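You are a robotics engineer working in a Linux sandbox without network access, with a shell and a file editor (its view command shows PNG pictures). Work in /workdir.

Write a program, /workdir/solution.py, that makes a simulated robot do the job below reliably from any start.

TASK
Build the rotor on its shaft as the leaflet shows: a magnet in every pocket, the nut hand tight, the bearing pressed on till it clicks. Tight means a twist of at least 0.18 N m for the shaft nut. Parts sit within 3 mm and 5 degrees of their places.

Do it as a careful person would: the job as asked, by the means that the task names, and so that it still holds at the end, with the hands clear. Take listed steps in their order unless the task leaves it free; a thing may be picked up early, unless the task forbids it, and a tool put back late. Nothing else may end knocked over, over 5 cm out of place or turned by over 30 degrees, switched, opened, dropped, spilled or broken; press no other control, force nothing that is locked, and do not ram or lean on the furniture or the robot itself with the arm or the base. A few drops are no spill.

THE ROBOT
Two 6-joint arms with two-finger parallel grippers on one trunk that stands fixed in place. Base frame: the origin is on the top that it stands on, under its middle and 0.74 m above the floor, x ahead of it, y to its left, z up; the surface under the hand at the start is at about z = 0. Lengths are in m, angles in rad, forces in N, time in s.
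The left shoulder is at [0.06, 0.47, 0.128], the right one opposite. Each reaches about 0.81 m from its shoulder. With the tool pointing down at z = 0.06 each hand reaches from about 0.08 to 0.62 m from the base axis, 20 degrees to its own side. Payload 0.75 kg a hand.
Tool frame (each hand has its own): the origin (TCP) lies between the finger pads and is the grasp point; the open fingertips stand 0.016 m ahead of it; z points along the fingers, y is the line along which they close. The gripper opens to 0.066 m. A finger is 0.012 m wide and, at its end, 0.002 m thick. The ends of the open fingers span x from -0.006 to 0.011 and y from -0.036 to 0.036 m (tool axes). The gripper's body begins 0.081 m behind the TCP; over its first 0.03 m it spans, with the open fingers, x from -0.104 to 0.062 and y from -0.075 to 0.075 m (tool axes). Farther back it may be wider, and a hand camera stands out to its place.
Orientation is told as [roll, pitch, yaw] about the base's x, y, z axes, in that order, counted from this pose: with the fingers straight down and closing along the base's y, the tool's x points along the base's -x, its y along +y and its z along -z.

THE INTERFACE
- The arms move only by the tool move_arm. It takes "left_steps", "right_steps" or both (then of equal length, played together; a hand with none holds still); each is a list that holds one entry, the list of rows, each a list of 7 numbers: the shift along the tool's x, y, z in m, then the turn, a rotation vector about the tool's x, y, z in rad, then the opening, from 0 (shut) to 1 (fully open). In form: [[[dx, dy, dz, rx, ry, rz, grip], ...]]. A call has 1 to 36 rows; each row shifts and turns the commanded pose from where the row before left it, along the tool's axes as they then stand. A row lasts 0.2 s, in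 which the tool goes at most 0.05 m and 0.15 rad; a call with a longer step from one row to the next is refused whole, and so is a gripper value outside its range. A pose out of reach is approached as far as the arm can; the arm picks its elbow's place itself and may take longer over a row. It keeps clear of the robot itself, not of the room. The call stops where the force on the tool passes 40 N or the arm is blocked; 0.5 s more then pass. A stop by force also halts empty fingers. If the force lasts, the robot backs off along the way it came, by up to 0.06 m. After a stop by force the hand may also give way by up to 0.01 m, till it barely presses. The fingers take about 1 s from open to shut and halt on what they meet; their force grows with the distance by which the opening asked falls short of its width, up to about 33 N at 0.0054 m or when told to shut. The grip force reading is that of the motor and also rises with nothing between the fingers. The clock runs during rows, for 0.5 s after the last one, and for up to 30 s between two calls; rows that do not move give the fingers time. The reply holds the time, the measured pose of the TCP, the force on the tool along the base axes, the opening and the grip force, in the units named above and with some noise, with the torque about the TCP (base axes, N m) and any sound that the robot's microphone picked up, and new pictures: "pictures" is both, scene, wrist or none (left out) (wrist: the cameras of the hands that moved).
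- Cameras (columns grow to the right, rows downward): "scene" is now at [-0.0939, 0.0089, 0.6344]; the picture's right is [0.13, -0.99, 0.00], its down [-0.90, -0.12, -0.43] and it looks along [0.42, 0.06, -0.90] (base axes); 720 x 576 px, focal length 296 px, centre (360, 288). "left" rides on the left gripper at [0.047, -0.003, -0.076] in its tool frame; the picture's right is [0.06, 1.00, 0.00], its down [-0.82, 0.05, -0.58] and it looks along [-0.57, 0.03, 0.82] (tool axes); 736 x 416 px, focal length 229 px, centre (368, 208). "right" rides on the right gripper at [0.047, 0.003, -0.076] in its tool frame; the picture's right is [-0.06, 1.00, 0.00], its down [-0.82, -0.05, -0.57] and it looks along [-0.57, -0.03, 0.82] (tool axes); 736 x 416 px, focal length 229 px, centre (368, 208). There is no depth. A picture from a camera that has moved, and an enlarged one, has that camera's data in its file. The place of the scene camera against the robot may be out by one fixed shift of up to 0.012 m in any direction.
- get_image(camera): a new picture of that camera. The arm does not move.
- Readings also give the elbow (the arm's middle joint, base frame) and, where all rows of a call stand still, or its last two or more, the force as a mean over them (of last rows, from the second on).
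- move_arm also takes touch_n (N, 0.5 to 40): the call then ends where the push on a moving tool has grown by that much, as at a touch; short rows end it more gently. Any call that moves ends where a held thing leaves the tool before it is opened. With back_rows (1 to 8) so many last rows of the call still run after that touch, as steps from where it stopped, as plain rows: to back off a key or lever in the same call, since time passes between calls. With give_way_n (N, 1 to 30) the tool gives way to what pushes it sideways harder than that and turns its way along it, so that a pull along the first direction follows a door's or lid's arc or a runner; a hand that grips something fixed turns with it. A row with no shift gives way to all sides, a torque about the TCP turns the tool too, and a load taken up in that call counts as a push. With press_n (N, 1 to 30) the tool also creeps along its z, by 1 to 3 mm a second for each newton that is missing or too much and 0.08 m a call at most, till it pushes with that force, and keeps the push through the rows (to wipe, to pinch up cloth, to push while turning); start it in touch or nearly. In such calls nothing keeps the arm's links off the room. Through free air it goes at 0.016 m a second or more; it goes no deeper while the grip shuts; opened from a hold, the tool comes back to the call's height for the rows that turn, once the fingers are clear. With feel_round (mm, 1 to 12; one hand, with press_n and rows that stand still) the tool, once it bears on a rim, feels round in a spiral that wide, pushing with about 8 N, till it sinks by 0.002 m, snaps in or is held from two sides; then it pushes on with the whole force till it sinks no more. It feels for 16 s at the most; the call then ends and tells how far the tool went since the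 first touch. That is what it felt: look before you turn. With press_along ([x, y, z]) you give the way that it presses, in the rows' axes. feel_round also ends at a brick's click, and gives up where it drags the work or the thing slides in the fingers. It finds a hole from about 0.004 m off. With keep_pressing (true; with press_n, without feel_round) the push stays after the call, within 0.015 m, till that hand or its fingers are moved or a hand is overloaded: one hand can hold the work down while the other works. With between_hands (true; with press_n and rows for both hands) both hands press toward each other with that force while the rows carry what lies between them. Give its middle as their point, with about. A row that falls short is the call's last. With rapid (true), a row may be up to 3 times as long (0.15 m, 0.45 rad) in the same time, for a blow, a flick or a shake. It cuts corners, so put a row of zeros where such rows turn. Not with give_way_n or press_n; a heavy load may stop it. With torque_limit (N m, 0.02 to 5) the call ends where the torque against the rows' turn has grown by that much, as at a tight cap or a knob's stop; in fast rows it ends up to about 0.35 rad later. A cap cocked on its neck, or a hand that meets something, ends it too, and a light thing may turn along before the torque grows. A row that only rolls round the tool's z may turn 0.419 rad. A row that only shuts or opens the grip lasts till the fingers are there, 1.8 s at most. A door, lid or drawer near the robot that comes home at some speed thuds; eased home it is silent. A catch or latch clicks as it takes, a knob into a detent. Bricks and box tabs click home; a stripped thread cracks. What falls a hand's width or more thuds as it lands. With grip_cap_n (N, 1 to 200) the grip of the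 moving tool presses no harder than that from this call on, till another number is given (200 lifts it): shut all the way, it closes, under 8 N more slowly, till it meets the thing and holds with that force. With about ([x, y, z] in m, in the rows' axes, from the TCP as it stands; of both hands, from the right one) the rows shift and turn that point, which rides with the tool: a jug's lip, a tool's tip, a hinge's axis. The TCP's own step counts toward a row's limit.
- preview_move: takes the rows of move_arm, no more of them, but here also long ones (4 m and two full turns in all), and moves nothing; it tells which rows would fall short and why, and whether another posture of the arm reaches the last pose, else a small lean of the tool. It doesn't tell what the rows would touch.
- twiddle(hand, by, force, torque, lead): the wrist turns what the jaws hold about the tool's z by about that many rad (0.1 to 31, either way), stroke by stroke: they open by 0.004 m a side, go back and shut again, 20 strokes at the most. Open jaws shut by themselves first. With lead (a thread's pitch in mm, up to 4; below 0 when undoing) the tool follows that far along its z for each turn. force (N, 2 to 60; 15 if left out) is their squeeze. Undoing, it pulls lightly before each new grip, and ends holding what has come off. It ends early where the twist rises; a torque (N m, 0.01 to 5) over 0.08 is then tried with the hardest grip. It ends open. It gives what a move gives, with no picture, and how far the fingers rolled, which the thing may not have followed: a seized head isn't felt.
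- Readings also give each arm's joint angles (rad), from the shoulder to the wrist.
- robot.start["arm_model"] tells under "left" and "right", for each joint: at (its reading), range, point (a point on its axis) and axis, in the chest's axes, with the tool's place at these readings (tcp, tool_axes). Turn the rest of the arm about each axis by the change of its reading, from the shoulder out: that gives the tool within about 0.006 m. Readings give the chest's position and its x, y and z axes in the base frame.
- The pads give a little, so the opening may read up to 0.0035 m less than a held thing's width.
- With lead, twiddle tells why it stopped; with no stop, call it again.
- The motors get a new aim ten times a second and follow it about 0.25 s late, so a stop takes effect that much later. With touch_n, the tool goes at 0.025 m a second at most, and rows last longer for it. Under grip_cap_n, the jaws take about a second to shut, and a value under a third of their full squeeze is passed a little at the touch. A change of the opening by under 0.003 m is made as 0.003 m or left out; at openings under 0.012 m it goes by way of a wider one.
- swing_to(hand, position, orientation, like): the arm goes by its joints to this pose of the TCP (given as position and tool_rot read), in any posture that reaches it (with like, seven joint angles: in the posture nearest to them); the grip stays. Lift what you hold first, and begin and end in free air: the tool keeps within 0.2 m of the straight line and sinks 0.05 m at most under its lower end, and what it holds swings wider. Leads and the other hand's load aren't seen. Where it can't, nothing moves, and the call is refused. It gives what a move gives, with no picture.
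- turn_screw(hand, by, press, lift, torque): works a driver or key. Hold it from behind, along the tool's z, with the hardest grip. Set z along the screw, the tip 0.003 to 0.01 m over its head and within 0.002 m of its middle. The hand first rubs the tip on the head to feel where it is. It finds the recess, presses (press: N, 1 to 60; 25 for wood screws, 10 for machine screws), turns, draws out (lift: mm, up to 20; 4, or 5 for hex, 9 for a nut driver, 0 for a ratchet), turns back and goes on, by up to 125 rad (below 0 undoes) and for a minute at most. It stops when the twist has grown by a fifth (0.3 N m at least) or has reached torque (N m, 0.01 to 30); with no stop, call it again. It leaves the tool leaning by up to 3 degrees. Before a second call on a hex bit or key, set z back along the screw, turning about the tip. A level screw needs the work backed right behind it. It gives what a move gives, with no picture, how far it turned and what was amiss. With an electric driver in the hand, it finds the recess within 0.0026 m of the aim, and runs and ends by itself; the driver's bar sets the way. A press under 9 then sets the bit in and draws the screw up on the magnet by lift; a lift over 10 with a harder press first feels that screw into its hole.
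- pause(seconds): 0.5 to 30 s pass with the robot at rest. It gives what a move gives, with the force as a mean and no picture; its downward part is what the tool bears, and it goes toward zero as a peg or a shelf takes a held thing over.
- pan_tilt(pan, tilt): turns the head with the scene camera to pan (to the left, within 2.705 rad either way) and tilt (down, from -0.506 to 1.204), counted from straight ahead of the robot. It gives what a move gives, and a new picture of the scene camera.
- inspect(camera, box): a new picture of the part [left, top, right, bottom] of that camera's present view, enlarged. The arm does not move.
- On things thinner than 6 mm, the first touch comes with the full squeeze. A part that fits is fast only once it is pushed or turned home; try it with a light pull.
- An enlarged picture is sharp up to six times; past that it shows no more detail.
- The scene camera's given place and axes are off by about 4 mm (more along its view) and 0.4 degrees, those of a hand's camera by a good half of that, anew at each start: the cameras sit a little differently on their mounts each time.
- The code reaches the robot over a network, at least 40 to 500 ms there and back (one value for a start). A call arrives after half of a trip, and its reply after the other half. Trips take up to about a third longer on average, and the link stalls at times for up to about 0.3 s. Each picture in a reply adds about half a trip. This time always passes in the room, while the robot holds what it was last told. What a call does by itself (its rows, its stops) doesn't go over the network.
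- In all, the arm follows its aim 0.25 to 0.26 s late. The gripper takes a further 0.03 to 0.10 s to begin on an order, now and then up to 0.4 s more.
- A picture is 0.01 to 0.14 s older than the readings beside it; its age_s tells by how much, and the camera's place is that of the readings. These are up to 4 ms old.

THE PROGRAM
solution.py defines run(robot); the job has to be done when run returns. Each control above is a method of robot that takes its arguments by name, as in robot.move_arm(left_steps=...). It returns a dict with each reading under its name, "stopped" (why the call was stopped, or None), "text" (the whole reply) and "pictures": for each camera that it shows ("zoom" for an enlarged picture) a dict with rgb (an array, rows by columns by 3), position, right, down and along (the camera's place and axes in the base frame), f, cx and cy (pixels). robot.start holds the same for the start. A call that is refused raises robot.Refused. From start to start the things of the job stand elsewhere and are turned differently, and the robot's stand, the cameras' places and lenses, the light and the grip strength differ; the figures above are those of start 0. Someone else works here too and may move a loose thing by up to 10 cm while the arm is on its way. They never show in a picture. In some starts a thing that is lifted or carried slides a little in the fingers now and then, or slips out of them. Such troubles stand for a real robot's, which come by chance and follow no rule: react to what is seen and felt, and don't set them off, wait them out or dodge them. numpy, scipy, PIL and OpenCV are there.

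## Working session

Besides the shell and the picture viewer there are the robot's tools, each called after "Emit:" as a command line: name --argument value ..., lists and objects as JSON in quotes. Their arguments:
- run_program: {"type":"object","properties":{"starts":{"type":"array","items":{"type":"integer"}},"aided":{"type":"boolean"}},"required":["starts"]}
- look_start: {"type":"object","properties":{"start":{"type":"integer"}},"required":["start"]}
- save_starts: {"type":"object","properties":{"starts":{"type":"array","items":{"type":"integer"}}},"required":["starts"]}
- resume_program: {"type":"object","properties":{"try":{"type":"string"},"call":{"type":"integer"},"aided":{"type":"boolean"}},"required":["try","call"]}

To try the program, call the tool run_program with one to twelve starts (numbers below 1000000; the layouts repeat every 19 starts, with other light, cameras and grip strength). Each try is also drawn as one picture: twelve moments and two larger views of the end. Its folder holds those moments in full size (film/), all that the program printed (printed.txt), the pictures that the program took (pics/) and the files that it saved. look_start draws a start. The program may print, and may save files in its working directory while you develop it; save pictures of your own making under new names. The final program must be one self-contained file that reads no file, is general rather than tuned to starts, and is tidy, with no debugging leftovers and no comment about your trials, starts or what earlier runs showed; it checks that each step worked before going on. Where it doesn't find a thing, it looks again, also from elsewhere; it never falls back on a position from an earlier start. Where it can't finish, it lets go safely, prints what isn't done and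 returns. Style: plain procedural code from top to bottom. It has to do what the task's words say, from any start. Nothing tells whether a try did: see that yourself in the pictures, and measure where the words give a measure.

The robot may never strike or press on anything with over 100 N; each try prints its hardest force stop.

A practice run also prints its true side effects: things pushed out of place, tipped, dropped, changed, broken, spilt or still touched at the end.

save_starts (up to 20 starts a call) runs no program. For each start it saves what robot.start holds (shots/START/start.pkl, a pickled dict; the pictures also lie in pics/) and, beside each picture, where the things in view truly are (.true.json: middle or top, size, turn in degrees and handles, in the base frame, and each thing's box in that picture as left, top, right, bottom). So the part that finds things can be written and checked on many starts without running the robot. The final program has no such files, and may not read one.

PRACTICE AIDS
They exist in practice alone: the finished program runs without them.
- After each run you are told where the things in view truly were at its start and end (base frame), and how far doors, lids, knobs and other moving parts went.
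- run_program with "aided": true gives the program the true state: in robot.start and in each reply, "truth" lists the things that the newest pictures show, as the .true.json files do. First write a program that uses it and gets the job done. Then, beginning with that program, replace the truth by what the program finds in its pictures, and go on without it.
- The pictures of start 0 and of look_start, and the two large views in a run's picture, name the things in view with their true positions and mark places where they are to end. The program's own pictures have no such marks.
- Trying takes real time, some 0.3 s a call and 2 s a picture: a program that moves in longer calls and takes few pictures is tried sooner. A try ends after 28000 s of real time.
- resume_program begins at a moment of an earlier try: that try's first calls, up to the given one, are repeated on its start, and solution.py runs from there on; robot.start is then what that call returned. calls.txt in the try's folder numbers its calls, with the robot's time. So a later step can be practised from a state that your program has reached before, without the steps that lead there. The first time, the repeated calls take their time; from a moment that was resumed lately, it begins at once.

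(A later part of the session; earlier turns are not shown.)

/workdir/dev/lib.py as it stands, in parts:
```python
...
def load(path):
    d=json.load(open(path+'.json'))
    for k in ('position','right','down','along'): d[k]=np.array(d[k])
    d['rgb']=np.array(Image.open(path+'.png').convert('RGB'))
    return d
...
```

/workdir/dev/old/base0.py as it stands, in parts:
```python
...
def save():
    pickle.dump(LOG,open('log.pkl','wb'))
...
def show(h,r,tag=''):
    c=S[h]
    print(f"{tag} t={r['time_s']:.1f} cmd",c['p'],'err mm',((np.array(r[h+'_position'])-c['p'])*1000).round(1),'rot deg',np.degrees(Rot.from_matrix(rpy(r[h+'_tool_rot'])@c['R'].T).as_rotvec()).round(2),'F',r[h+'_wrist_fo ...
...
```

```bash
cd /workdir; dev/sum.sh 031_start19 031_start28 031_start30 031_start20 2>/dev/null
```

```text
--- 031_start19
|30 firs ww |70 stac w |115 magn |148 magn [167 held 0.80 [-0.1, -0.1, 1.6, 0.1, 0.4, 0.0]] ww |191 magn |228 magn w |263 magn [280 SLIPPED [ 221.5 -167.3 172.7 -13.2 179.5]] [301 look 0.27 [ 227. -182. 14.] TRUE [ 226 -187 30] -153.0] [311 look 0.31 [265. -42. 21.] TRUE [251 -21 66] 1.0] [321 look 0.32 [207. 53. 23.] TRUE [232 -10 66] -59.0] [337 look 0.19 [300. 40. 4.] TRUE [268 10 66] -61.0] [347 look 0.22 [220. 160. 24.] TRUE [268 10 66] -61.0] [358 look 0.26 [ 221. -188. 31.] TRUE [ 226 -187 30] -153.0] [368 look 0.30 [ 222. -187. 31.] TRUE [ 226 -187 30] -153.0] [378 look 0.24 [ 211. -120. 26.] TRUE [ 226 -187 30] -153.0] [393 look 0.36 [ 264. -124. 26.] TRUE [ 226 -187 30] -153.0] [403 look 0.37 [ 210. -268. 16.] TRUE [ 278 -240 20] -90.0] [413 look 0.31 [ 261. -270. 24.] TRUE [ 278 -240 20] -90.0] [422 look 0.49 [228. -6. 107.] TRUE [232 -10 66] -59.0] [fetch left 0.042 [] [437 SLIPPED in fetch [225. -6.6 113.9 -28.9 179.8]] [449 look 0.64 [227.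 11. 95.] TRUE [232 -10 66] -59.0] [fetch left 0.055 [] [475 look 0.46 [226. 3. 81.] TRUE [232 -10 66] -59.0] [493 look 0.34 [222. -56. 6.] TRUE [251 -21 66] 1.0] [503 look 0.29 [222. 10. 16.] TRUE [232 -10 66] -59.0] [514 look 0.19 [298. 42. 20.] TRUE [268 10 66] -61.0] [fetch left 0.050 [] [545 look 0.53 [236. 22. 88.] TRUE [232 -10 66] -59.0] [563 look 0.36 [211. 52. 23.] TRUE [232 -10 66] -59.0] [574 look 0.45 [219. -60. 16.] TRUE [251 -21 66] 1.0] [fetch left 0.033 [] [593 SLIPPED in fetch [233.8 22. 99.6 -3.4 132.2]] [605 look 0.40 [248. 16. 65.] TRUE [268 10 66] -61.0] [623 look 0.28 [213. 52. 19.] TRUE [268 10 66] -61.0] [634 look 0.36 [228. -29. 18.] TRUE [251 -21 66] 1.0] [645 look 0.19 [299. 41. 20.] TRUE [268 10 66] -61.0] [660 look 0.28 [219. 157. 17.] TRUE [268 10 66] -61.0] [671 look 0.26 [ 226. -183. 17.] TRUE [ 226 -187 30] -153.0] [687 look 0.33 [211. 125. 2.] TRUE [268 10 66] -61.0] [698 look 0.30 [333. -89. 8.] TRUE [268 -10 66] 61.0] [708 look 0.25 [ 211. -120. 27.] TRUE [ 226 -187 30] -153.0] [718 look 0.34 [ 264. -124. 27.] TRUE [ 226 -187 30] -153.0] [728 look 0.26 [ 221. -188. 30.] TRUE [ 226 -187 30] -153.0] [737 look 0.45 [247. 22. 76.] TRUE [268 10 66] -61.0] [fetch left -0.011 ] [745 >> move_arm ['stopped in row 2 (left hand): the force on the] [746 >> move_arm ['stopped in row 3 (left hand): the force on the] [fetch right -0.011] [765 >> move_arm ['stopped in row 3 (right hand): the force on th] [768 SLIPPED in fetch [244. 17.9 97.1 -23. 178.3]] [770 >> move_arm ['stopped in row 1 (right hand): the force on th] [771 >> move_arm ['stopped in row 4 (right hand): the force on th] [772 >> move_arm ['stopped in row 3 (right hand): the force on th] [773 >> move_arm ['stopped in row 3 (right hand): the force on th] [774 >> move_arm ['stopped in row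 3 (right hand): the force on th] [774 TROUBLE Trouble("something is in the right hand's way") Trac] [777 >> move_arm ['stopped in row 5 (right hand): the force on th] [779 >> move_arm ['stopped in row 7 (right hand): the force on th] [780 >> move_arm ['stopped in row 3 (right hand): the force on th]
--- 031_start28
|30 firs |75 stac |119 magn |153 magn |184 magn [204 held 0.85 [-0.0, 0.0, 1.7, 0.0, 0.2, -0.0]] |217 magn w |253 magn [284 pocket 169 166 0.69 0.60 2] |284 magn [303 held 0.77 [-0.5, 0.0, 2.4, 0.1, 0.8, 0.3]] |316 seco [334 SLIPPED [147.7 -42.5 175.5 36.9 179.5]] |338 nut |376 tigh |463 bear w |503 pres
--- 031_start30
|30 firs ww |75 stac |122 magn [140 SLIPPED [ 226.2 -152.5 95.2 127. 178.9]] [162 look 0.82 [ 227. -143. 21.] TRUE [ 222 -135 21] -90.0 tilt 69] [fetch right 0.014 ] [203 look 0.70 [127. -73. 7.] TRUE [122 -65 9] 89.0 tilt 90] [fetch left 0.025 [] [248 look 0.47 [126. -73. 9.] TRUE [123 -65 9] -58.0 tilt 90] [267 look 0.53 [126. -73. 8.] TRUE [123 -65 9] -58.0 tilt 90] [fetch right 0.035 ] w |343 magn [362 held 0.74 [-0.3, -0.0, 3.0, -0.0, 0.5, 0.4]] |376 magn |413 magn [431 SLIPPED [ 223.4 -246.6 164.1 -57.3 179.5]] [453 look 0.16 [ 297. -183. 9.] TRUE [ 278 -240 20] -90.0] [463 look 0.20 [227. -67. 17.] TRUE [250 -21 66] -1.0] [473 look 0.21 [ 75. -101. 26.] TRUE [ 74 -87 16] -60.0 tilt 180] [484 look 0.22 [218. 47. 13.] TRUE [232 -10 66] -61.0] R488 [496 look 0.19 [ 110. -518. 3.] TRUE [ 222 -240 20] -90.0] [513 look 0.26 [ 227. -256. 40.] TRUE [ 222 -240 20] -90.0] [528 look 0.29 [ 255. -274. 23.] TRUE [ 278 -240 20] -90.0] [538 look 0.18 [ 297. -200. 10.] TRUE [ 278 -240 20] -90.0] [548 look 0.23 [ 229. -136. 35.] TRUE [ 222 -240 20] -90.0] [558 look 0.27 [ 285. -129. 33.] TRUE [ 278 -240 20] -90.0] [567 look 0.43 [246. 6. 84.] TRUE [232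 -10 66] -61.0] [fetch left 0.020 [] [611 look 0.07 [ 298. -195. 15.] TRUE [ 278 -240 20] -90.0] [621 look 0.22 [228. -67. 17.] TRUE [250 -21 66] -1.0] [631 look 0.33 [ 76. -100. 24.] TRUE [ 74 -87 16] -60.0 tilt 180] [642 look 0.29 [221. 47. 22.] TRUE [232 -10 66] -61.0] R646 [665 look 0.32 [ 227. -270. 6.] TRUE [ 222 -240 20] -90.0] [675 look 0.09 [ 206. -167. 21.] TRUE [ 222 -240 20] -90.0] [685 look 0.24 [ 292. -272. 12.] TRUE [ 278 -240 20] -90.0] [695 look 0.17 [ 297. -185. 9.] TRUE [ 278 -240 20] -90.0] [705 look 0.23 [ 222. -122. 23.] TRUE [250 -21 66] -1.0] [715 look 0.28 [ 285. -129. 34.] TRUE [ 278 -240 20] -90.0] [724 look 0.48 [233. -14. 84.] TRUE [232 -10 66] -61.0] [fetch left 0.046 [] [739 SLIPPED in fetch [230.7 -6.4 97.8 7.4 178.8]] [751 look 0.54 [234. 4. 98.] TRUE [232 -10 66] -60.0] [769 look 0.17 [215. 34. 27.] TRUE [232 -10 66] -60.0] [fetch left 0.053 [] [785 SLIPPED in fetch [231.4 4.2 106.8 48.8 179.5]] [797 look 0.50 [256. 8. 66.] TRUE [268 -10 66] 60.0] [815 look 0.27 [225. 45. 31.] TRUE [232 -10 66] -60.0] [826 look 0.20 [269. -65. 17.] TRUE [250 -21 66] 0.0] [fetch left 0.045 [] [842 >> move_arm ['stopped in row 3 (left hand): the force on the] [844 >> move_arm ['stopped in row 5 (left hand): the force on the] [845 >> move_arm ['stopped in row 5 (left hand): the force on the] [846 >> move_arm ['stopped in row 5 (left hand): the force on the] [847 >> move_arm ['stopped in row 5 (left hand): the force on the] [848 >> move_arm ['stopped in row 5 (left hand): the force on the] [863 look 0.45 [250. 13. 80.] TRUE [268 -10 66] 61.0] [881 look 0.26 [218. 44. 24.] TRUE [232 -11 66] -60.0] [892 look 0.25 [227. -67. 17.] TRUE [250 -21 66] 0.0] [909 look 0.17 [ 82. -90. 0.] TRUE [ 74 -87 16] -60.0 tilt 180] [fetch left 0.043 [] [926 SLIPPED in fetch [250.3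 16.4 97.9 147.6 179.8]] [938 look 0.52 [241. -1. 64.] TRUE [232 -11 66] -60.0] [956 look 0.22 [218. 32. 15.] TRUE [232 -11 66] -60.0] [967 look 0.23 [227. -68. 19.] TRUE [250 -21 66] 0.0] [fetch left 0.047 [] [978 >> move_arm ['stopped in row 3 (left hand): the force on the] [979 >> move_arm ['stopped in row 3 (left hand): the force on the] [985 SLIPPED in fetch [220.5 13.3 67.7 150.5 141.9]] [1007 look 0.34 [212. 42. 22.] TRUE [232 -10 66] -61.0] [1030 look 0.21 [ 79. -93. 8.] TRUE [ 74 -87 16] -60.0 tilt 180] [1041 look 0.30 [200. 217. 29.] TRUE [232 -10 66] -61.0] [1052 look 0.07 [ 299. -195. 14.] TRUE [ 278 -240 20] -90.0] [1062 look 0.43 [206. 36. 12.] TRUE [232 -10 66] -61.0] [fetch left -0.010 ] [1077 SLIPPED in fetch [201.1 38.1 27.7 6.6 179.3]] [1090 look 0.43 [201. 37. 20.] TRUE [232 -10 66] -60.0] [1109 look 0.25 [217. 34. 24.] TRUE [232 -10 66] -60.0] [1120 look 0.20 [227. -67. 18.] TRUE [250 -21 66] 0.0] [1136 look 0.29 [221. 201. 13.] TRUE [232 -10 66] -60.0] [1147 look 0.25 [ 76. -100. 23.] TRUE [ 74 -87 16] -60.0 tilt 180] [fetch left 0.035 [] [1162 SLIPPED in fetch [197. 37.9 27.5 109.7 179.9]] [1165 TROUBLE Trouble('the magnet cannot be stood up') Traceback (]
--- 031_start20
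|30 firs |69 stac [91 held 0.69 [3.0, 0.1, 5.6, -0.2, -0.9, 0.4]] |117 magn w |150 magn [169 held 0.79 [-0.6, 0.1, 1.6, 0.1, 0.5, -0.1]] w |182 magn [201 held 0.69 [-0.1, -0.0, 4.7, 0.0, 0.2, 0.3]] |216 magn [233 SLIPPED [267.6 7.3 172.1 -54.4 179.3]] [237 pocket 74 169 0.61 0.36 2] [245 look 0.43 [255. 28. 75.] TRUE [268 -10 66] 61.0] [263 look 0.16 [234. -33. 23.] TRUE [251 -21 66] -1.0] [273 look 0.24 [214. 55. 15.] TRUE [232 -10 66] -59.0] [283 look 0.76 [280. -80. 10.] TRUE [278 -87 11] -90.0 tilt 82] [fetch right 0.032 ] |353 magn [371 SLIPPED [ 231.7 -173.3 176.1 -96.1 179.9]] [392 look 0.47 [ 233. -234. 17.] TRUE [ 231 -242 17] -133.0 tilt 90] [407 look 0.21 [267. -45. 24.] TRUE [251 -21 66] 0.0] [fetch right 0.034 ] [424 SLIPPED in fetch [ 246.5 -248. 32.8 -44.1 140.1]] [437 look 0.57 [ 225. -242. 17.] TRUE [ 223 -250 17] -136.0 tilt 90] [fetch right 0.037 ] [456 SLIPPED in fetch [ 234.8 -256.7 208.8 -44.9 140. ]] [477 look 0.56 [ 189. -218. 4.] TRUE [ 185 -225 3] -92.0 tilt 90] [fetch right 0.047 ] w |550 magn [565 held 0.71 [1.7, -0.2, 0.3, -0.0, 0.2, 0.1]] [568 SLIPPED [ 255.5 -71.9 171.9 -139.3 179.4]] [589 look 0.17 [229. -39. 14.] TRUE [251 -21 66] 0.0] [604 look 0.26 [ 246. -237. 22.] TRUE [ 243 -244 23] -133.0 tilt 90] [615 look 0.28 [207. 158. 40.] TRUE [250 21 66] -179.0 tilt 180] R619 R625 [627 look 0.28 [ 110. -506. 11.] TRUE [ 243 -244 23] -133.0 tilt 90] R630 R634 R635 R638 R639 R642 R643 R646 R647 R650 R651 R654 R655 [657 look 0.22 [ 232. -201. 14.] TRUE [ 243 -244 23] -133.0 tilt 90] R658 R659 R662 R663 R666 R667 R670 R671 R674 [683 look 0.21 [292. 62. 15.] TRUE [268 11 66] 121.0] R686 R687 R690 R691 [693 look 0.43 [ 256. -284. 18.] TRUE [ 243 -244 23] -133.0 tilt 90] [fetch right 0.047 ] [709 SLIPPED in fetch [ 267.3 -285.5 24.4 -4.5 140. ]] [722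 look 0.27 [ 264. -272. 29.] TRUE [ 243 -244 23] -133.0 tilt 90] [741 look 0.62 [ 249. -238. 22.] TRUE [ 243 -244 23] -133.0 tilt 90] [fetch right 0.027 ] [765 SLIPPED in fetch [ 204.1 -136.3 216.8 -171.5 138.1]] [786 look 0.24 [227. -50. 15.] TRUE [251 -21 66] 0.0] [796 look 0.77 [ 318. -193. 1.] TRUE [ 315 -200 3] -25.0 tilt 90] [fetch right 0.036 ] R798 R815 R816 R828 R829 w |861 seco |896 nut [918 held 0.74 [-0.1, 0.1, 4.3, -0.5, -0.2, 0.6]] |932 tigh |1025 bear |1058 pres
```

```bash
cd /workdir; dev/sum.sh 031_start9 031_start16 031_start21 031_start6 031_start13 031_start22 031_start24 031_start26 2>/dev/null
```

```text
--- 031_start9
|30 firs ww |78 stac |129 magn |163 magn w |197 magn |234 magn w |269 magn w [319 pocket 164 182 0.68 0.36 2] |319 magn [338 held 0.83 [-0.5, 0.2, 1.7, -0.0, 0.8, -0.1]] |352 seco |388 nut |424 tigh |517 bear [537 SLIPPED [220.8 20.6 112.2 95.1 179.3]] [559 look 0.83 [221. 19. 4.] TRUE [217 18 5] 178.0] |593 pres
--- 031_start16
|30 firs [48 held 0.54 [-5.0, 0.0, 2.3, 0.1, 1.2, -1.6]] w |75 stac ww |122 magn ww |173 magn [187 held 0.80 [0.2, -0.1, 0.8, -0.1, -0.0, 3.9]] |203 magn |240 magn w |276 magn w [323 pocket 232 174 0.61 0.63 14] |323 magn [344 held 0.79 [-0.6, 0.1, 1.6, 0.1, 0.6, 0.0]] |355 seco w |391 nut [409 SLIPPED [296. 24.6 32.1 -28.5 179.7]] [422 look 0.90 [295. 24. 5.] TRUE [284 34 5] -90.0] |460 tigh |555 bear w |588 pres
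--- 031_start21
|30 firs |70 stac |112 magn |149 magn [163 held 0.84 [0.0, -0.0, 0.6, -0.0, 0.0, 4.3]] w [179 held 0.84 [-0.2, -0.1, 0.6, 0.1, 0.5, -1.9]] [191 pocket 148 132 0.67 0.56 2] |191 magn |225 magn |263 magn |331 magn w |397 seco |431 nut |495 tigh |578 bear [609 look 0.88 [269. 95. 6.] TRUE [269 111 5] -27.0] w |641 pres
--- 031_start6
|28 firs |69 stac |116 magn w |151 magn |184 magn w |223 magn w |293 magn |356 magn |393 seco |426 nut |465 tigh |555 bear |589 pres
--- 031_start13
|30 firs wwww |78 stac wwww |133 magn |173 magn |205 magn w |241 magn |274 magn |310 magn [332 held 0.82 [-0.6, 0.1, 1.9, 0.1, 0.7, 0.0]] |347 seco |387 nut |421 tigh |527 bear w |570 pres
--- 031_start22
|30 firs [47 held 0.73 [-0.2, -0.0, 0.2, 0.1, 0.1, -2.1]] |71 stac |116 magn |152 magn |184 magn |216 magn |248 magn |285 magn w |317 seco w |350 nut |384 tigh |471 bear w |508 pres
--- 031_start24
|30 firs |71 stac wwww |119 magn |155 magn [169 held 0.84 [0.3, -0.2, 0.7, 0.0, -0.1, -3.5]] |185 magn |222 magn |253 magn |290 magn [307 SLIPPED [ 286.4 -242.3 126.5 92.5 179.7]] [329 look 0.73 [ 314. -210. 10.] TRUE [ 306 -210 10] -119.0 tilt 68] [fetch right 0.031 ] |396 seco |427 nut |462 tigh |547 bear w |581 pres
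--- 031_start26
|30 firs |71 stac |120 magn |157 magn ww |204 magn w |239 magn w [277 pocket 171 185 0.70 0.38 1] |277 magn w |316 magn w |360 seco |397 nut |433 tigh |520 bear |586 pres
```

```bash
cd /workdir; grep "\[33[4-9]" runs/031_start28/log.txt | sed 's/  */ /g' | cut -c1-200; grep "\[29[0-9]\|\[30[01]\|\[35[0-8]" runs/031_start19/log.txt | grep "guesses\|look_for\|new things" | sed 's/  */ /g' | cut -c1-250;  grep "\[44[0-9]\|\[46[0-9]\|\[47[0-3]\|\[62[0-9]\|\[631" runs/031_start30/log.txt | grep "guesses\|look_for\|new things" | sed 's/  */ /g' | cut -c1-250; cat dev/show.py | head -30
```

```text
[ 10 5s] locate tray ['1.00 [ 153.3 -248.9 -2.5 0. ]', '1.00 [335.3 471.9 -0.1 85. ]', '1.00 [323.1 337.8 0.4 84.9]', '0.52 [498.1 457.9 -0.1 85. ]']
[334 573s] >> move_arm ['heard: thud', 'stopped in row 5 (left hand): the held thing left the tool; the commanded pose is now the measured one']
[334 573s] SLIPPED [147.7 -42.5 175.5 36.9 179.5]
[338 578s] on shaft disc 0.37 0.74 [152.6 -56.9 75.9 179.9 0.1] TRUE [150 -50 47] -91.0
[338 578s] ===== nut checkpoint 338
[292 432s] new things [[246.0, -197.0, 0.0], [246.0, -34.0, 0.0], [234.0, 26.0, 0.0], [351.0, 3.0, 0.0], [327.0, 63.0, 0.0], [197.0, 152.0, 0.0], [88.0, -493.0, 0.0], [49.0, -496.0, 0.0], [243.0, 456.0, 0.0], [96.0, 493.0, 0.0]] near [ 221.51 -167.25
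[296 439s] guesses magnet [ 246.07 -196.73 0. ] 0.025 ['0.86 [ 222.3 -186.7 9.8 -63.5 1.1]', '0.80 [ 238.8 -175. 6. -50.6 58.2]']
[301 456s] guesses magnet [ 246.07 -196.73 0. ] 0.025 ['0.34 [ 268.6 -190.2 -3.9 -13.4 13.4]', '0.00 [ 219.9 -187.1 12.9 117. 1.8]']
[301 456s] look_for magnet 0.27 [ 239.1 -174.8 5.5 -50.7 58.4] [ 227. -182. 14.] TRUE [ 226 -187 30] -153.0
[326 534s] guesses magnet [351.37 3.22 0. ] 0.025 ['0.13 [372.6 -12.7 -2.3 -35. 0.7]', '0.11 [366. -20.7 7.7 156.1 82.6]']
[337 567s] guesses magnet [327.34 62.9 0. ] 0.025 ['0.15 [297.4 54.4 6.2 20.4 85.5]', '0.14 [290.2 47.6 5.9 -40.8 73.6]']
[337 567s] look_for magnet 0.19 [ 301.8 26. -2.9 -156.1 65.8] [300. 40. 4.] TRUE [268 10 66] -61.0
[353 617s] guesses magnet [ 221.51 -167.25 0. ] 0.025 ['0.55 [ 201.8 -170.8 -9.3 117.6 26.5]', '0.25 [ 198.8 -181.4 2.9 -173.9 83.7]']
[358 632s] guesses magnet [ 221.51 -167.25 0. ] 0.025 ['0.75 [ 223.3 -187.1 8.4 -63.8 1.7]', '0.66 [ 230.9 -183.8 2.9 -63.3 9.1]']
[358 632s] look_for magnet 0.26 [ 221. -187.7 14.9 -62.9 0.4] [ 221. -188. 31.] TRUE [ 226 -187 30] -153.0
[484 933s] new things [[247.0, -34.0, 0.0], [238.0, 28.0, 0.0], [328.0, 63.0, 0.0], [351.0, 3.0, 0.0], [197.0, 152.0, 0.0], [246.0, -197.0, 0.0], [89.0, -493.0, 0.0], [96.0, 492.0, 0.0], [49.0, -496.0, 0.0]] near [225.01 -6.63 113.87] []
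[514 1017s] guesses magnet [328.08 63.27 0. ] 0.025 ['0.15 [296.7 54.7 6.3 17.8 86.4]', '0.11 [289.6 48.1 6.6 -38.1 85.1]']
[514 1017s] look_for magnet 0.19 [300.1 44.9 4.9 28. 13.4] [298. 42. 20.] TRUE [268 10 66] -61.0
[519 1030s] guesses magnet [350.88 2.58 0. ] 0.025 ['0.02 [373.4 42.6 14.3 -87.8 89.9]', '0.02 [ 370. -21.6 -0. -139.6 1.4]']
[554 1094s] new things [[234.0, 26.0, 0.0], [246.0, -34.0, 0.0], [328.0, 63.0, 0.0], [351.0, 3.0, 0.0], [198.0, 151.0, 0.0], [246.0, -197.0, 0.0], [242.0, -487.0, 0.0], [88.0, -493.0, 0.0], [96.0, 492.0, 0.0], [49.0, -496.0, 0.0]] near [225.01 -6.63 
[614 1232s] new things [[238.0, 28.0, 0.0], [246.0, -34.0, 0.0], [328.0, 63.0, 0.0], [351.0, 3.0, 0.0], [199.0, 152.0, 0.0], [246.0, -197.0, 0.0], [242.0, 457.0, 0.0], [96.0, 493.0, 0.0], [88.0, -493.0, 0.0], [49.0, -496.0, 0.0]] near [233.84 22.03 9
[645 1328s] guesses magnet [327.63 62.91 0. ] 0.025 ['0.14 [296.3 55.2 9.3 19.5 87.2]', '0.12 [290.2 46.5 3.7 -37. 74.9]']
[645 1328s] look_for magnet 0.19 [ 300.3 44.1 4.7 -151.8 11.7] [299. 41. 20.] TRUE [268 10 66] -61.0
[650 1343s] guesses magnet [351.42 3.15 0. ] 0.025 ['0.02 [372. 39.8 15.1 -78.2 89.5]', '0.02 [366.6 -6.8 21.8 21.8 89.6]']
[444 753s] new things [[277.0, -211.0, 0.0], [255.0, -44.0, 0.0], [71.0, -101.0, 0.0], [246.0, 23.0, 0.0], [100.0, -496.0, 0.0], [313.0, 146.0, 0.0], [198.0, 216.0, 0.0], [-119.0, 118.0, 0.0], [-4.0, 371.0, 0.0], [-68.0, 367.0, 0.0], [-2.0, 411.0, 0.
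[448 763s] guesses magnet [ 277.4 -210.8 0. ] 0.025 ['0.51 [ 293.2 -209.2 -2.3 -13.3 50.1]', '0.42 [ 293.5 -186.2 -3.3 3.7 15.2]']
[463 806s] guesses magnet [255.08 -43.94 0. ] 0.025 ['0.29 [231.9 -48.7 -3.2 5. 98.7]', '0.19 [279.8 -49.9 0.8 171.8 4.3]']
[463 806s] look_for magnet 0.20 [212. -65.7 12.1 104.1 72.2] [227. -67. 17.] TRUE [250 -21 66] -1.0
[468 819s] guesses magnet [ 70.82 -101.06 0. ] 0.025 ['0.31 [ 73.3 -104.1 2.9 63.4 95.8]', '0.17 [ 65.7 -110.8 8.6 141.9 92. ]']
[473 834s] guesses magnet [ 70.82 -101.06 0. ] 0.025 ['0.17 [ 79.1 -80.3 19.2 -69.5 91.4]', '0.10 [ 69. -96.6 -1.5 33.7 10.3]']
[473 834s] look_for magnet 0.21 [ 74.8 -102.1 10.2 40.7 2.5] [ 75. -101. 26.] TRUE [ 74 -87 16] -60.0 tilt 180
[621 1222s] guesses magnet [254.89 -43.64 0. ] 0.025 ['0.41 [230.1 -48. -5.2 11.3 93.4]', '0.25 [276.3 -17.7 22.4 14.9 92. ]']
[621 1222s] look_for magnet 0.22 [213.4 -64.8 10.1 102.6 66.2] [228. -67. 17.] TRUE [250 -21 66] -1.0
[626 1237s] guesses magnet [ 70.94 -101.53 0. ] 0.025 ['0.29 [ 74.3 -106.3 4.8 58.1 93.9]', '0.39 [ 87. -79.9 2. -107.7 72.9]']
[631 1253s] guesses magnet [ 70.94 -101.53 0. ] 0.025 ['0.34 [ 75.6 -103.1 14.2 29.3 2.8]', '0.08 [ 84.6 -105.8 3. 105.4 91. ]']
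[631 1253s] look_for magnet 0.33 [ 75.9 -99.9 8.1 30.1 0.4] [ 76. -100. 24.] TRUE [ 74 -87 16] -60.0 tilt 180
# usage: show.py run n1 n2 ... (call numbers) [-c cols] [-s scale] [-r raw]
exec(open('/workdir/dev/lib.py').read())
import argparse
ap=argparse.ArgumentParser();ap.add_argument('run');ap.add_argument('ns',nargs='*',type=int);ap.add_argument('-c',type=int,default=3);ap.add_argument('-s',type=float,default=0.7);ap.add_argument('-r',action='store_true');ap.add_argument('-o',default='/workdir/tmp/m.png');ap.add_argument('-k',type=int,default=3)
a=ap.parse_args()
run=a.run if a.run.startswith('runs') else 'runs/'+a.run
M=pickle.load(open(run+'/meta.pkl','rb'))
files=sorted(f for f in glob.glob(run+'/pics/*.png') if not f.split('/')[-1].startswith('000'))
P=M.get('pics',{})
ims=[]
for n in a.ns:
    m=M[n]
    f=run+'/scene_%03d.jpg'%n
    if not glob.glob(f): f=files[P[n]]
    rgb=np.array(Image.open(f).convert('RGB'))
    v=make_view(dict(rgb=rgb,**m['pic']),m['camera'])
    im=draw(v,[] if a.r else [(T,e.astype(float)) for r,T,e in m['items'][:a.k]])
    cv2.putText(im,'%d '%n+' '.join('%.2f'%r[0] for r,T,e in m['items'][:a.k]),(5,22),0,0.7,(255,255,0),2)
    ims.append(cv2.resize(im,(int(736*a.s),int(416*a.s)) if im.shape[1]<1000 else (int(720*a.s*2),int(576*a.s*2)),interpolation=cv2.INTER_AREA))
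while len(ims)%a.c: ims.append(ims[-1]*0)
Image.fromarray(np.vstack([np.hstack(ims[k:k+a.c]) for k in range(0,len(ims),a.c)])).save(a.o)
```

```bash
cd /workdir; python3 dev/show.py 031_start19 296 301 353 358 -c 2 -s 0.9 -r -o tmp/a.png; python3 dev/show.py 031_start30 468 473 626 631 -c 2 -s 0.9 -r -o tmp/b.png; python3 -c "
from PIL import Image
import numpy as np
Image.fromarray(np.vstack([np.array(Image.open('/workdir/tmp/%s.png'%k)) for k in 'ab'])).save('/workdir/tmp/m.png')"
```

```text
(no output)
```

View /workdir/tmp/m.png

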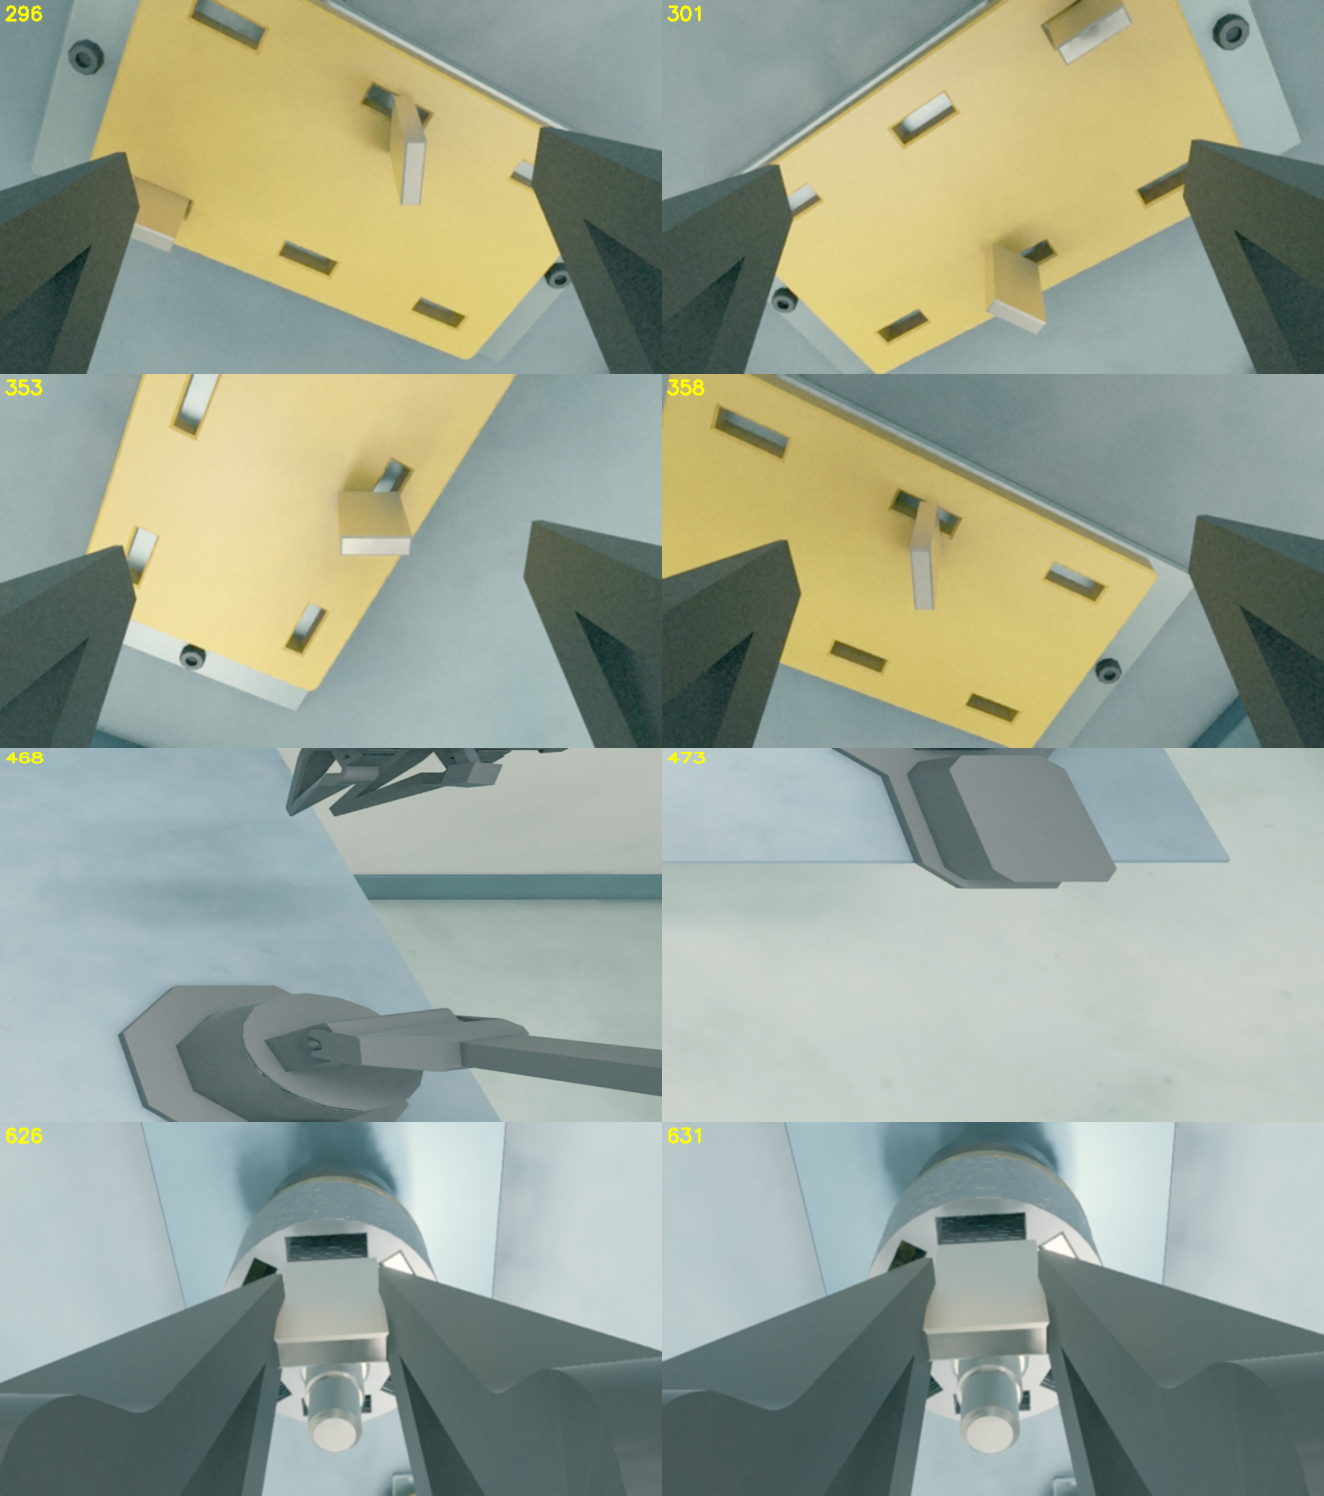

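```bash
cd /workdir; sed -i "s/if not f.split('\/')\[-1\].startswith('000'))/if not f.split('\/')[-1].startswith('000'))/" dev/lib.py; python3 - <<'EOF'
for f in ('/workdir/dev/lib.py','/workdir/dev/show.py'):
    s=open(f).read()
    s=s.replace("sorted(f for f in glob.glob(run+'/pics/*.png') if not f.split('/')[-1].startswith('000'))","sorted((f for f in glob.glob(run+'/pics/*.png') if not f.split('/')[-1].startswith('000')),key=lambda f:(int(f.split('/')[-1].split('_')[0]),f))")
    open(f,'w').write(s)
EOF
python3 dev/show.py 031_start30 468 473 626 631 -c 2 -s 0.9 -r -o tmp/a.png; grep "guesses" runs/031_start20/log.txt | grep "\[59[0-9]\|\[60[0-4]\|\[65[0-7]\|\[68[0-9]\|\[69[0-3]" | sed 's/  */ /g'| cut -c1-200;  grep "new things" runs/031_start20/log.txt | cut -c1-330; python3 dev/show.py 031_start20 599 604 -c 2 -s 0.9 -r -o tmp/b.png; python3 -c "
from PIL import Image
import numpy as np
Image.fromarray(np.vstack([np.array(Image.open('/workdir/tmp/%s.png'%k)) for k in 'ab'])).save('/workdir/tmp/m.png')"
```

```text
[594 1103s] guesses magnet [386.25 -88.17 0. ] 0.025 ['0.07 [ 411.5 -108.8 10.4 29.3 5.2]', '0.07 [414.8 -80.7 15.9 97.2 84.7]']
[599 1117s] guesses magnet [ 257.54 -243.17 0. ] 0.025 ['0.69 [ 251.3 -268.9 26.2 -1.3 85.4]', '0.68 [ 244.6 -249. 13.4 165.7 85.4]']
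[604 1132s] guesses magnet [ 257.54 -243.17 0. ] 0.025 ['0.74 [ 251.6 -254.1 8.3 157.2 55.5]', '0.73 [ 257.9 -231.9 4.2 -4.4 41.7]']
[653 1282s] guesses magnet [ 226.05 -183.15 0. ] 0.025 ['0.00 [ 244.5 -185.8 12.2 -25.6 10.4]', '0.00 [ 237.3 -218. 1.1 65.4 80.1]']
[657 1294s] guesses magnet [ 226.05 -183.15 0. ] 0.025 ['0.00 [ 245.6 -183.7 11.8 -25.5 10.2]', '0.00 [ 238.6 -216.1 0.5 61.9 83.9]']
[683 1358s] guesses magnet [280. 80. 0.] 0.08 ['0.23 [ 307.4 46.7 -2. -160.1 88.6]', '0.21 [303.7 45.9 -2.2 -0.8 8.6]']
[689 1368s] guesses magnet [ 280. -240. 0.] 0.08 []
[693 1374s] guesses magnet [ 280. -240. 0.] 0.08 ['0.00 [ 253. -158.9 0.2 -23.7 9.9]', '0.00 [ 242.8 -178.1 20.5 163. 91.3]']
[254   410s] new things [[255.0, -26.0, 0.0], [241.0, 34.0, 0.0], [280.0, -79.0, 0.0], [389.0, -50.0, 0.0], [203.0, 133.0, 0.0], [360.0, -119.0, 0.0], [438.0, -74.0, 0.0], [99.0, -487.0, 0.0], [59.0, -488.0, 0.0]] near [267.58   7.27 172.09] []
[383   668s] new things [[251.0, -239.0, 0.0], [359.0, -118.0, 0.0], [254.0, -25.0, 0.0], [386.0, -50.0, 0.0], [438.0, -72.0, 0.0], [204.0, 133.0, 0.0], [99.0, -487.0, 0.0], [58.0, -484.0, 0.0]] near [ 231.66 -173.31  176.13] []
[468   864s] new things [[186.0, -216.0, 0.0], [360.0, -119.0, 0.0], [254.0, -26.0, 0.0], [387.0, -50.0, 0.0], [99.0, -487.0, 0.0], [438.0, -72.0, 0.0], [58.0, -484.0, 0.0], [239.0, 33.0, 0.0], [203.0, 133.0, 0.0]] near [ 234.79 -256.66  208.82] []
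[580  1065s] new things [[255.0, -26.0, 0.0], [386.0, -88.0, 0.0], [258.0, -243.0, 0.0], [204.0, 133.0, 0.0], [99.0, -487.0, 0.0], [58.0, -485.0, 0.0]] near [255.46 -71.89 171.93] []
[732  1456s] new things [[257.0, -243.0, 0.0], [360.0, -119.0, 0.0], [254.0, -26.0, 0.0], [99.0, -487.0, 0.0], [412.0, -61.0, 0.0], [59.0, -487.0, 0.0], [237.0, 31.0, 0.0], [203.0, 134.0, 0.0], [101.0, 497.0, 0.0]] near [ 267.3  -285.51   24.45] []
[777  1544s] new things [[253.0, -25.0, 0.0], [319.0, -191.0, 0.0], [360.0, -119.0, 0.0], [237.0, 32.0, 0.0], [385.0, -50.0, 0.0], [438.0, -73.0, 0.0], [203.0, 134.0, 0.0], [99.0, -487.0, 0.0], [59.0, -486.0, 0.0], [100.0, 498.0, 0.0]] near [ 204.12 -136.31  216.77] []
```

View /workdir/tmp/m.png

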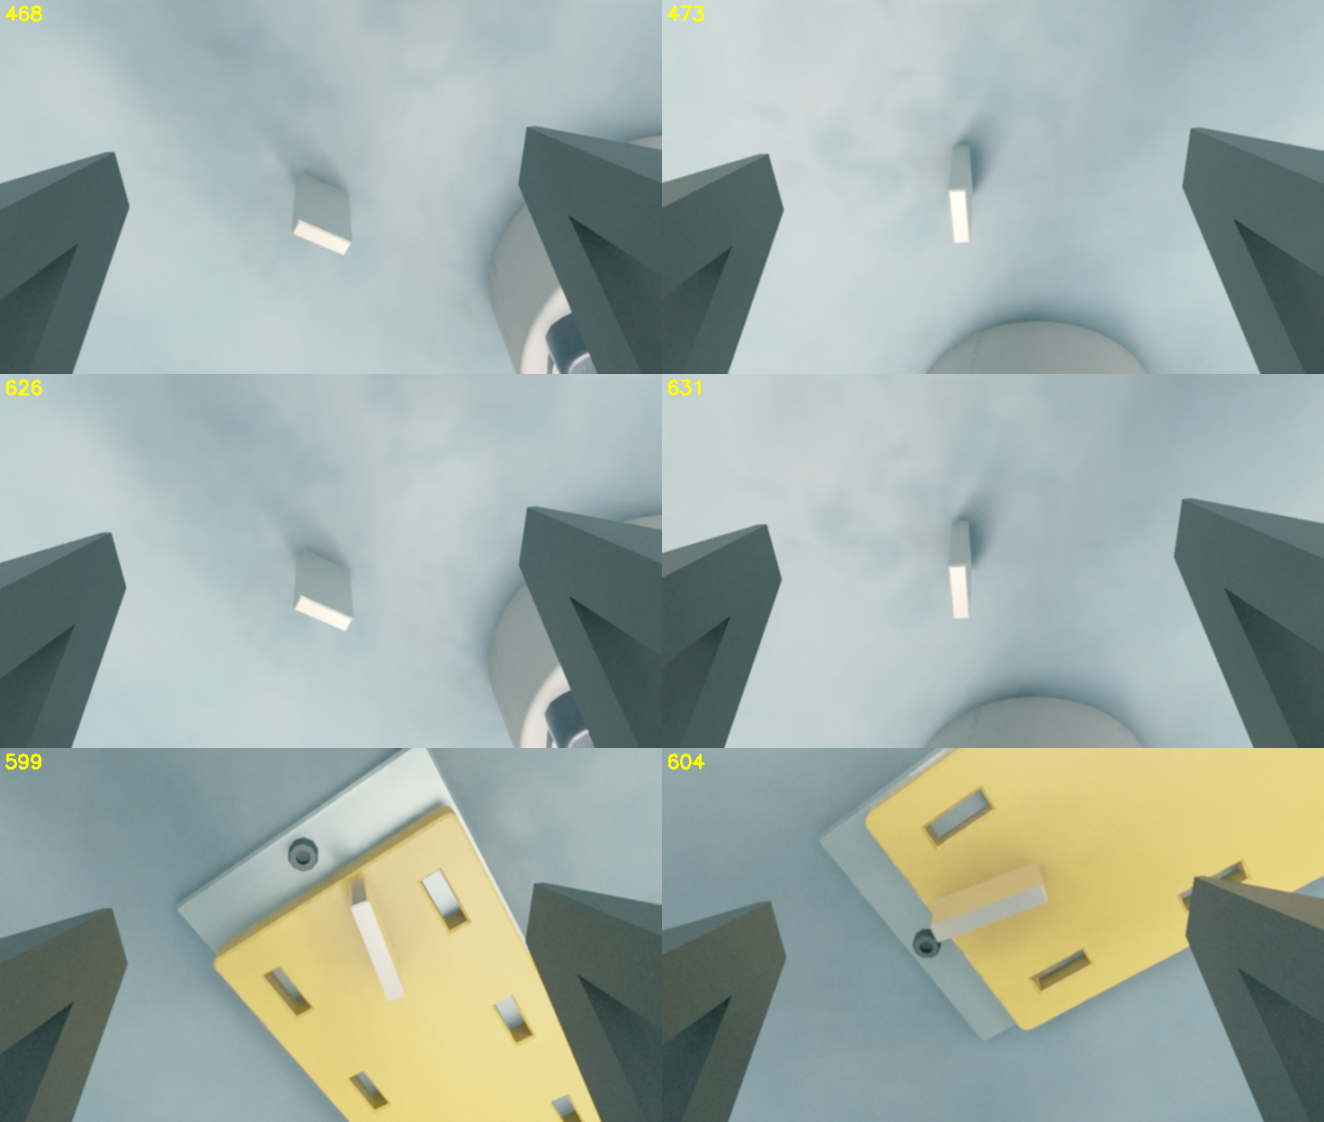

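```bash
cd /workdir; for d in runs/0[23]*; do c=$(grep -c "look_for magnet" $d/log.txt 2>/dev/null); [ "${c:-0}" -gt 0 ] && echo -n "${d#runs/}:$c "; done; echo; du -sh runs; df -h /workdir | tail -1; grep -h "guesses magnet" runs/02[0-7]*/log.txt | head -3; python3 - <<'EOF'
import pickle
M=pickle.load(open('/workdir/runs/031_start30/meta.pkl','rb'))
print([t for t in M[473]['truth'] if 'magnet' in t['name']][:2])
EOF
```

```text
025_start3:1 025_start9:1 026_start14:9 026_start3:6 026_start9:5 027_start14:9 027_start3:8 027_start9:3 030_start16:1 030_start9:4 031_start19:32 031_start20:19 031_start24:1 031_start30:48 
4.9G	runs
/dev/vda        252G  6.3G   75G   8% /
[ 63    98s] guesses magnet [178.71 -96.1    0.  ] 0.025 ['0.72 [171.6 -85.1   6.4 -62.5  78. ]', '0.70 [162.6 -61.8  20.6  92.6  41.1]']
[ 68   113s] guesses magnet [178.71 -96.1    0.  ] 0.025 ['0.64 [ 160.8 -131.8   11.1  173.2   44.7]', '0.63 [169.  -83.7   7.2 -30.8  76.5]']
[ 64   101s] guesses magnet [ 132.59 -354.01    0.  ] 0.025 ['0.86 [ 107.6 -370.5    0.8   22.2   75. ]', '0.78 [ 120.1 -388.8   -6.  -126.7   41.6]']
[{'name': 'magnet blank', 'centre': [0.074, -0.087, 0.016], 'size': [0.017, 0.005, 0.032], 'yaw': -60.0, 'tilt': 180, 'foot_top_z': [0.0, 0.032]}, {'name': 'magnet blank', 'centre': [0.25, -0.021, 0.066], 'size': [0.017, 0.005, 0.032], 'yaw': -1.0, 'tilt': 0, 'foot_top_z': [0.05, 0.082]}]
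```

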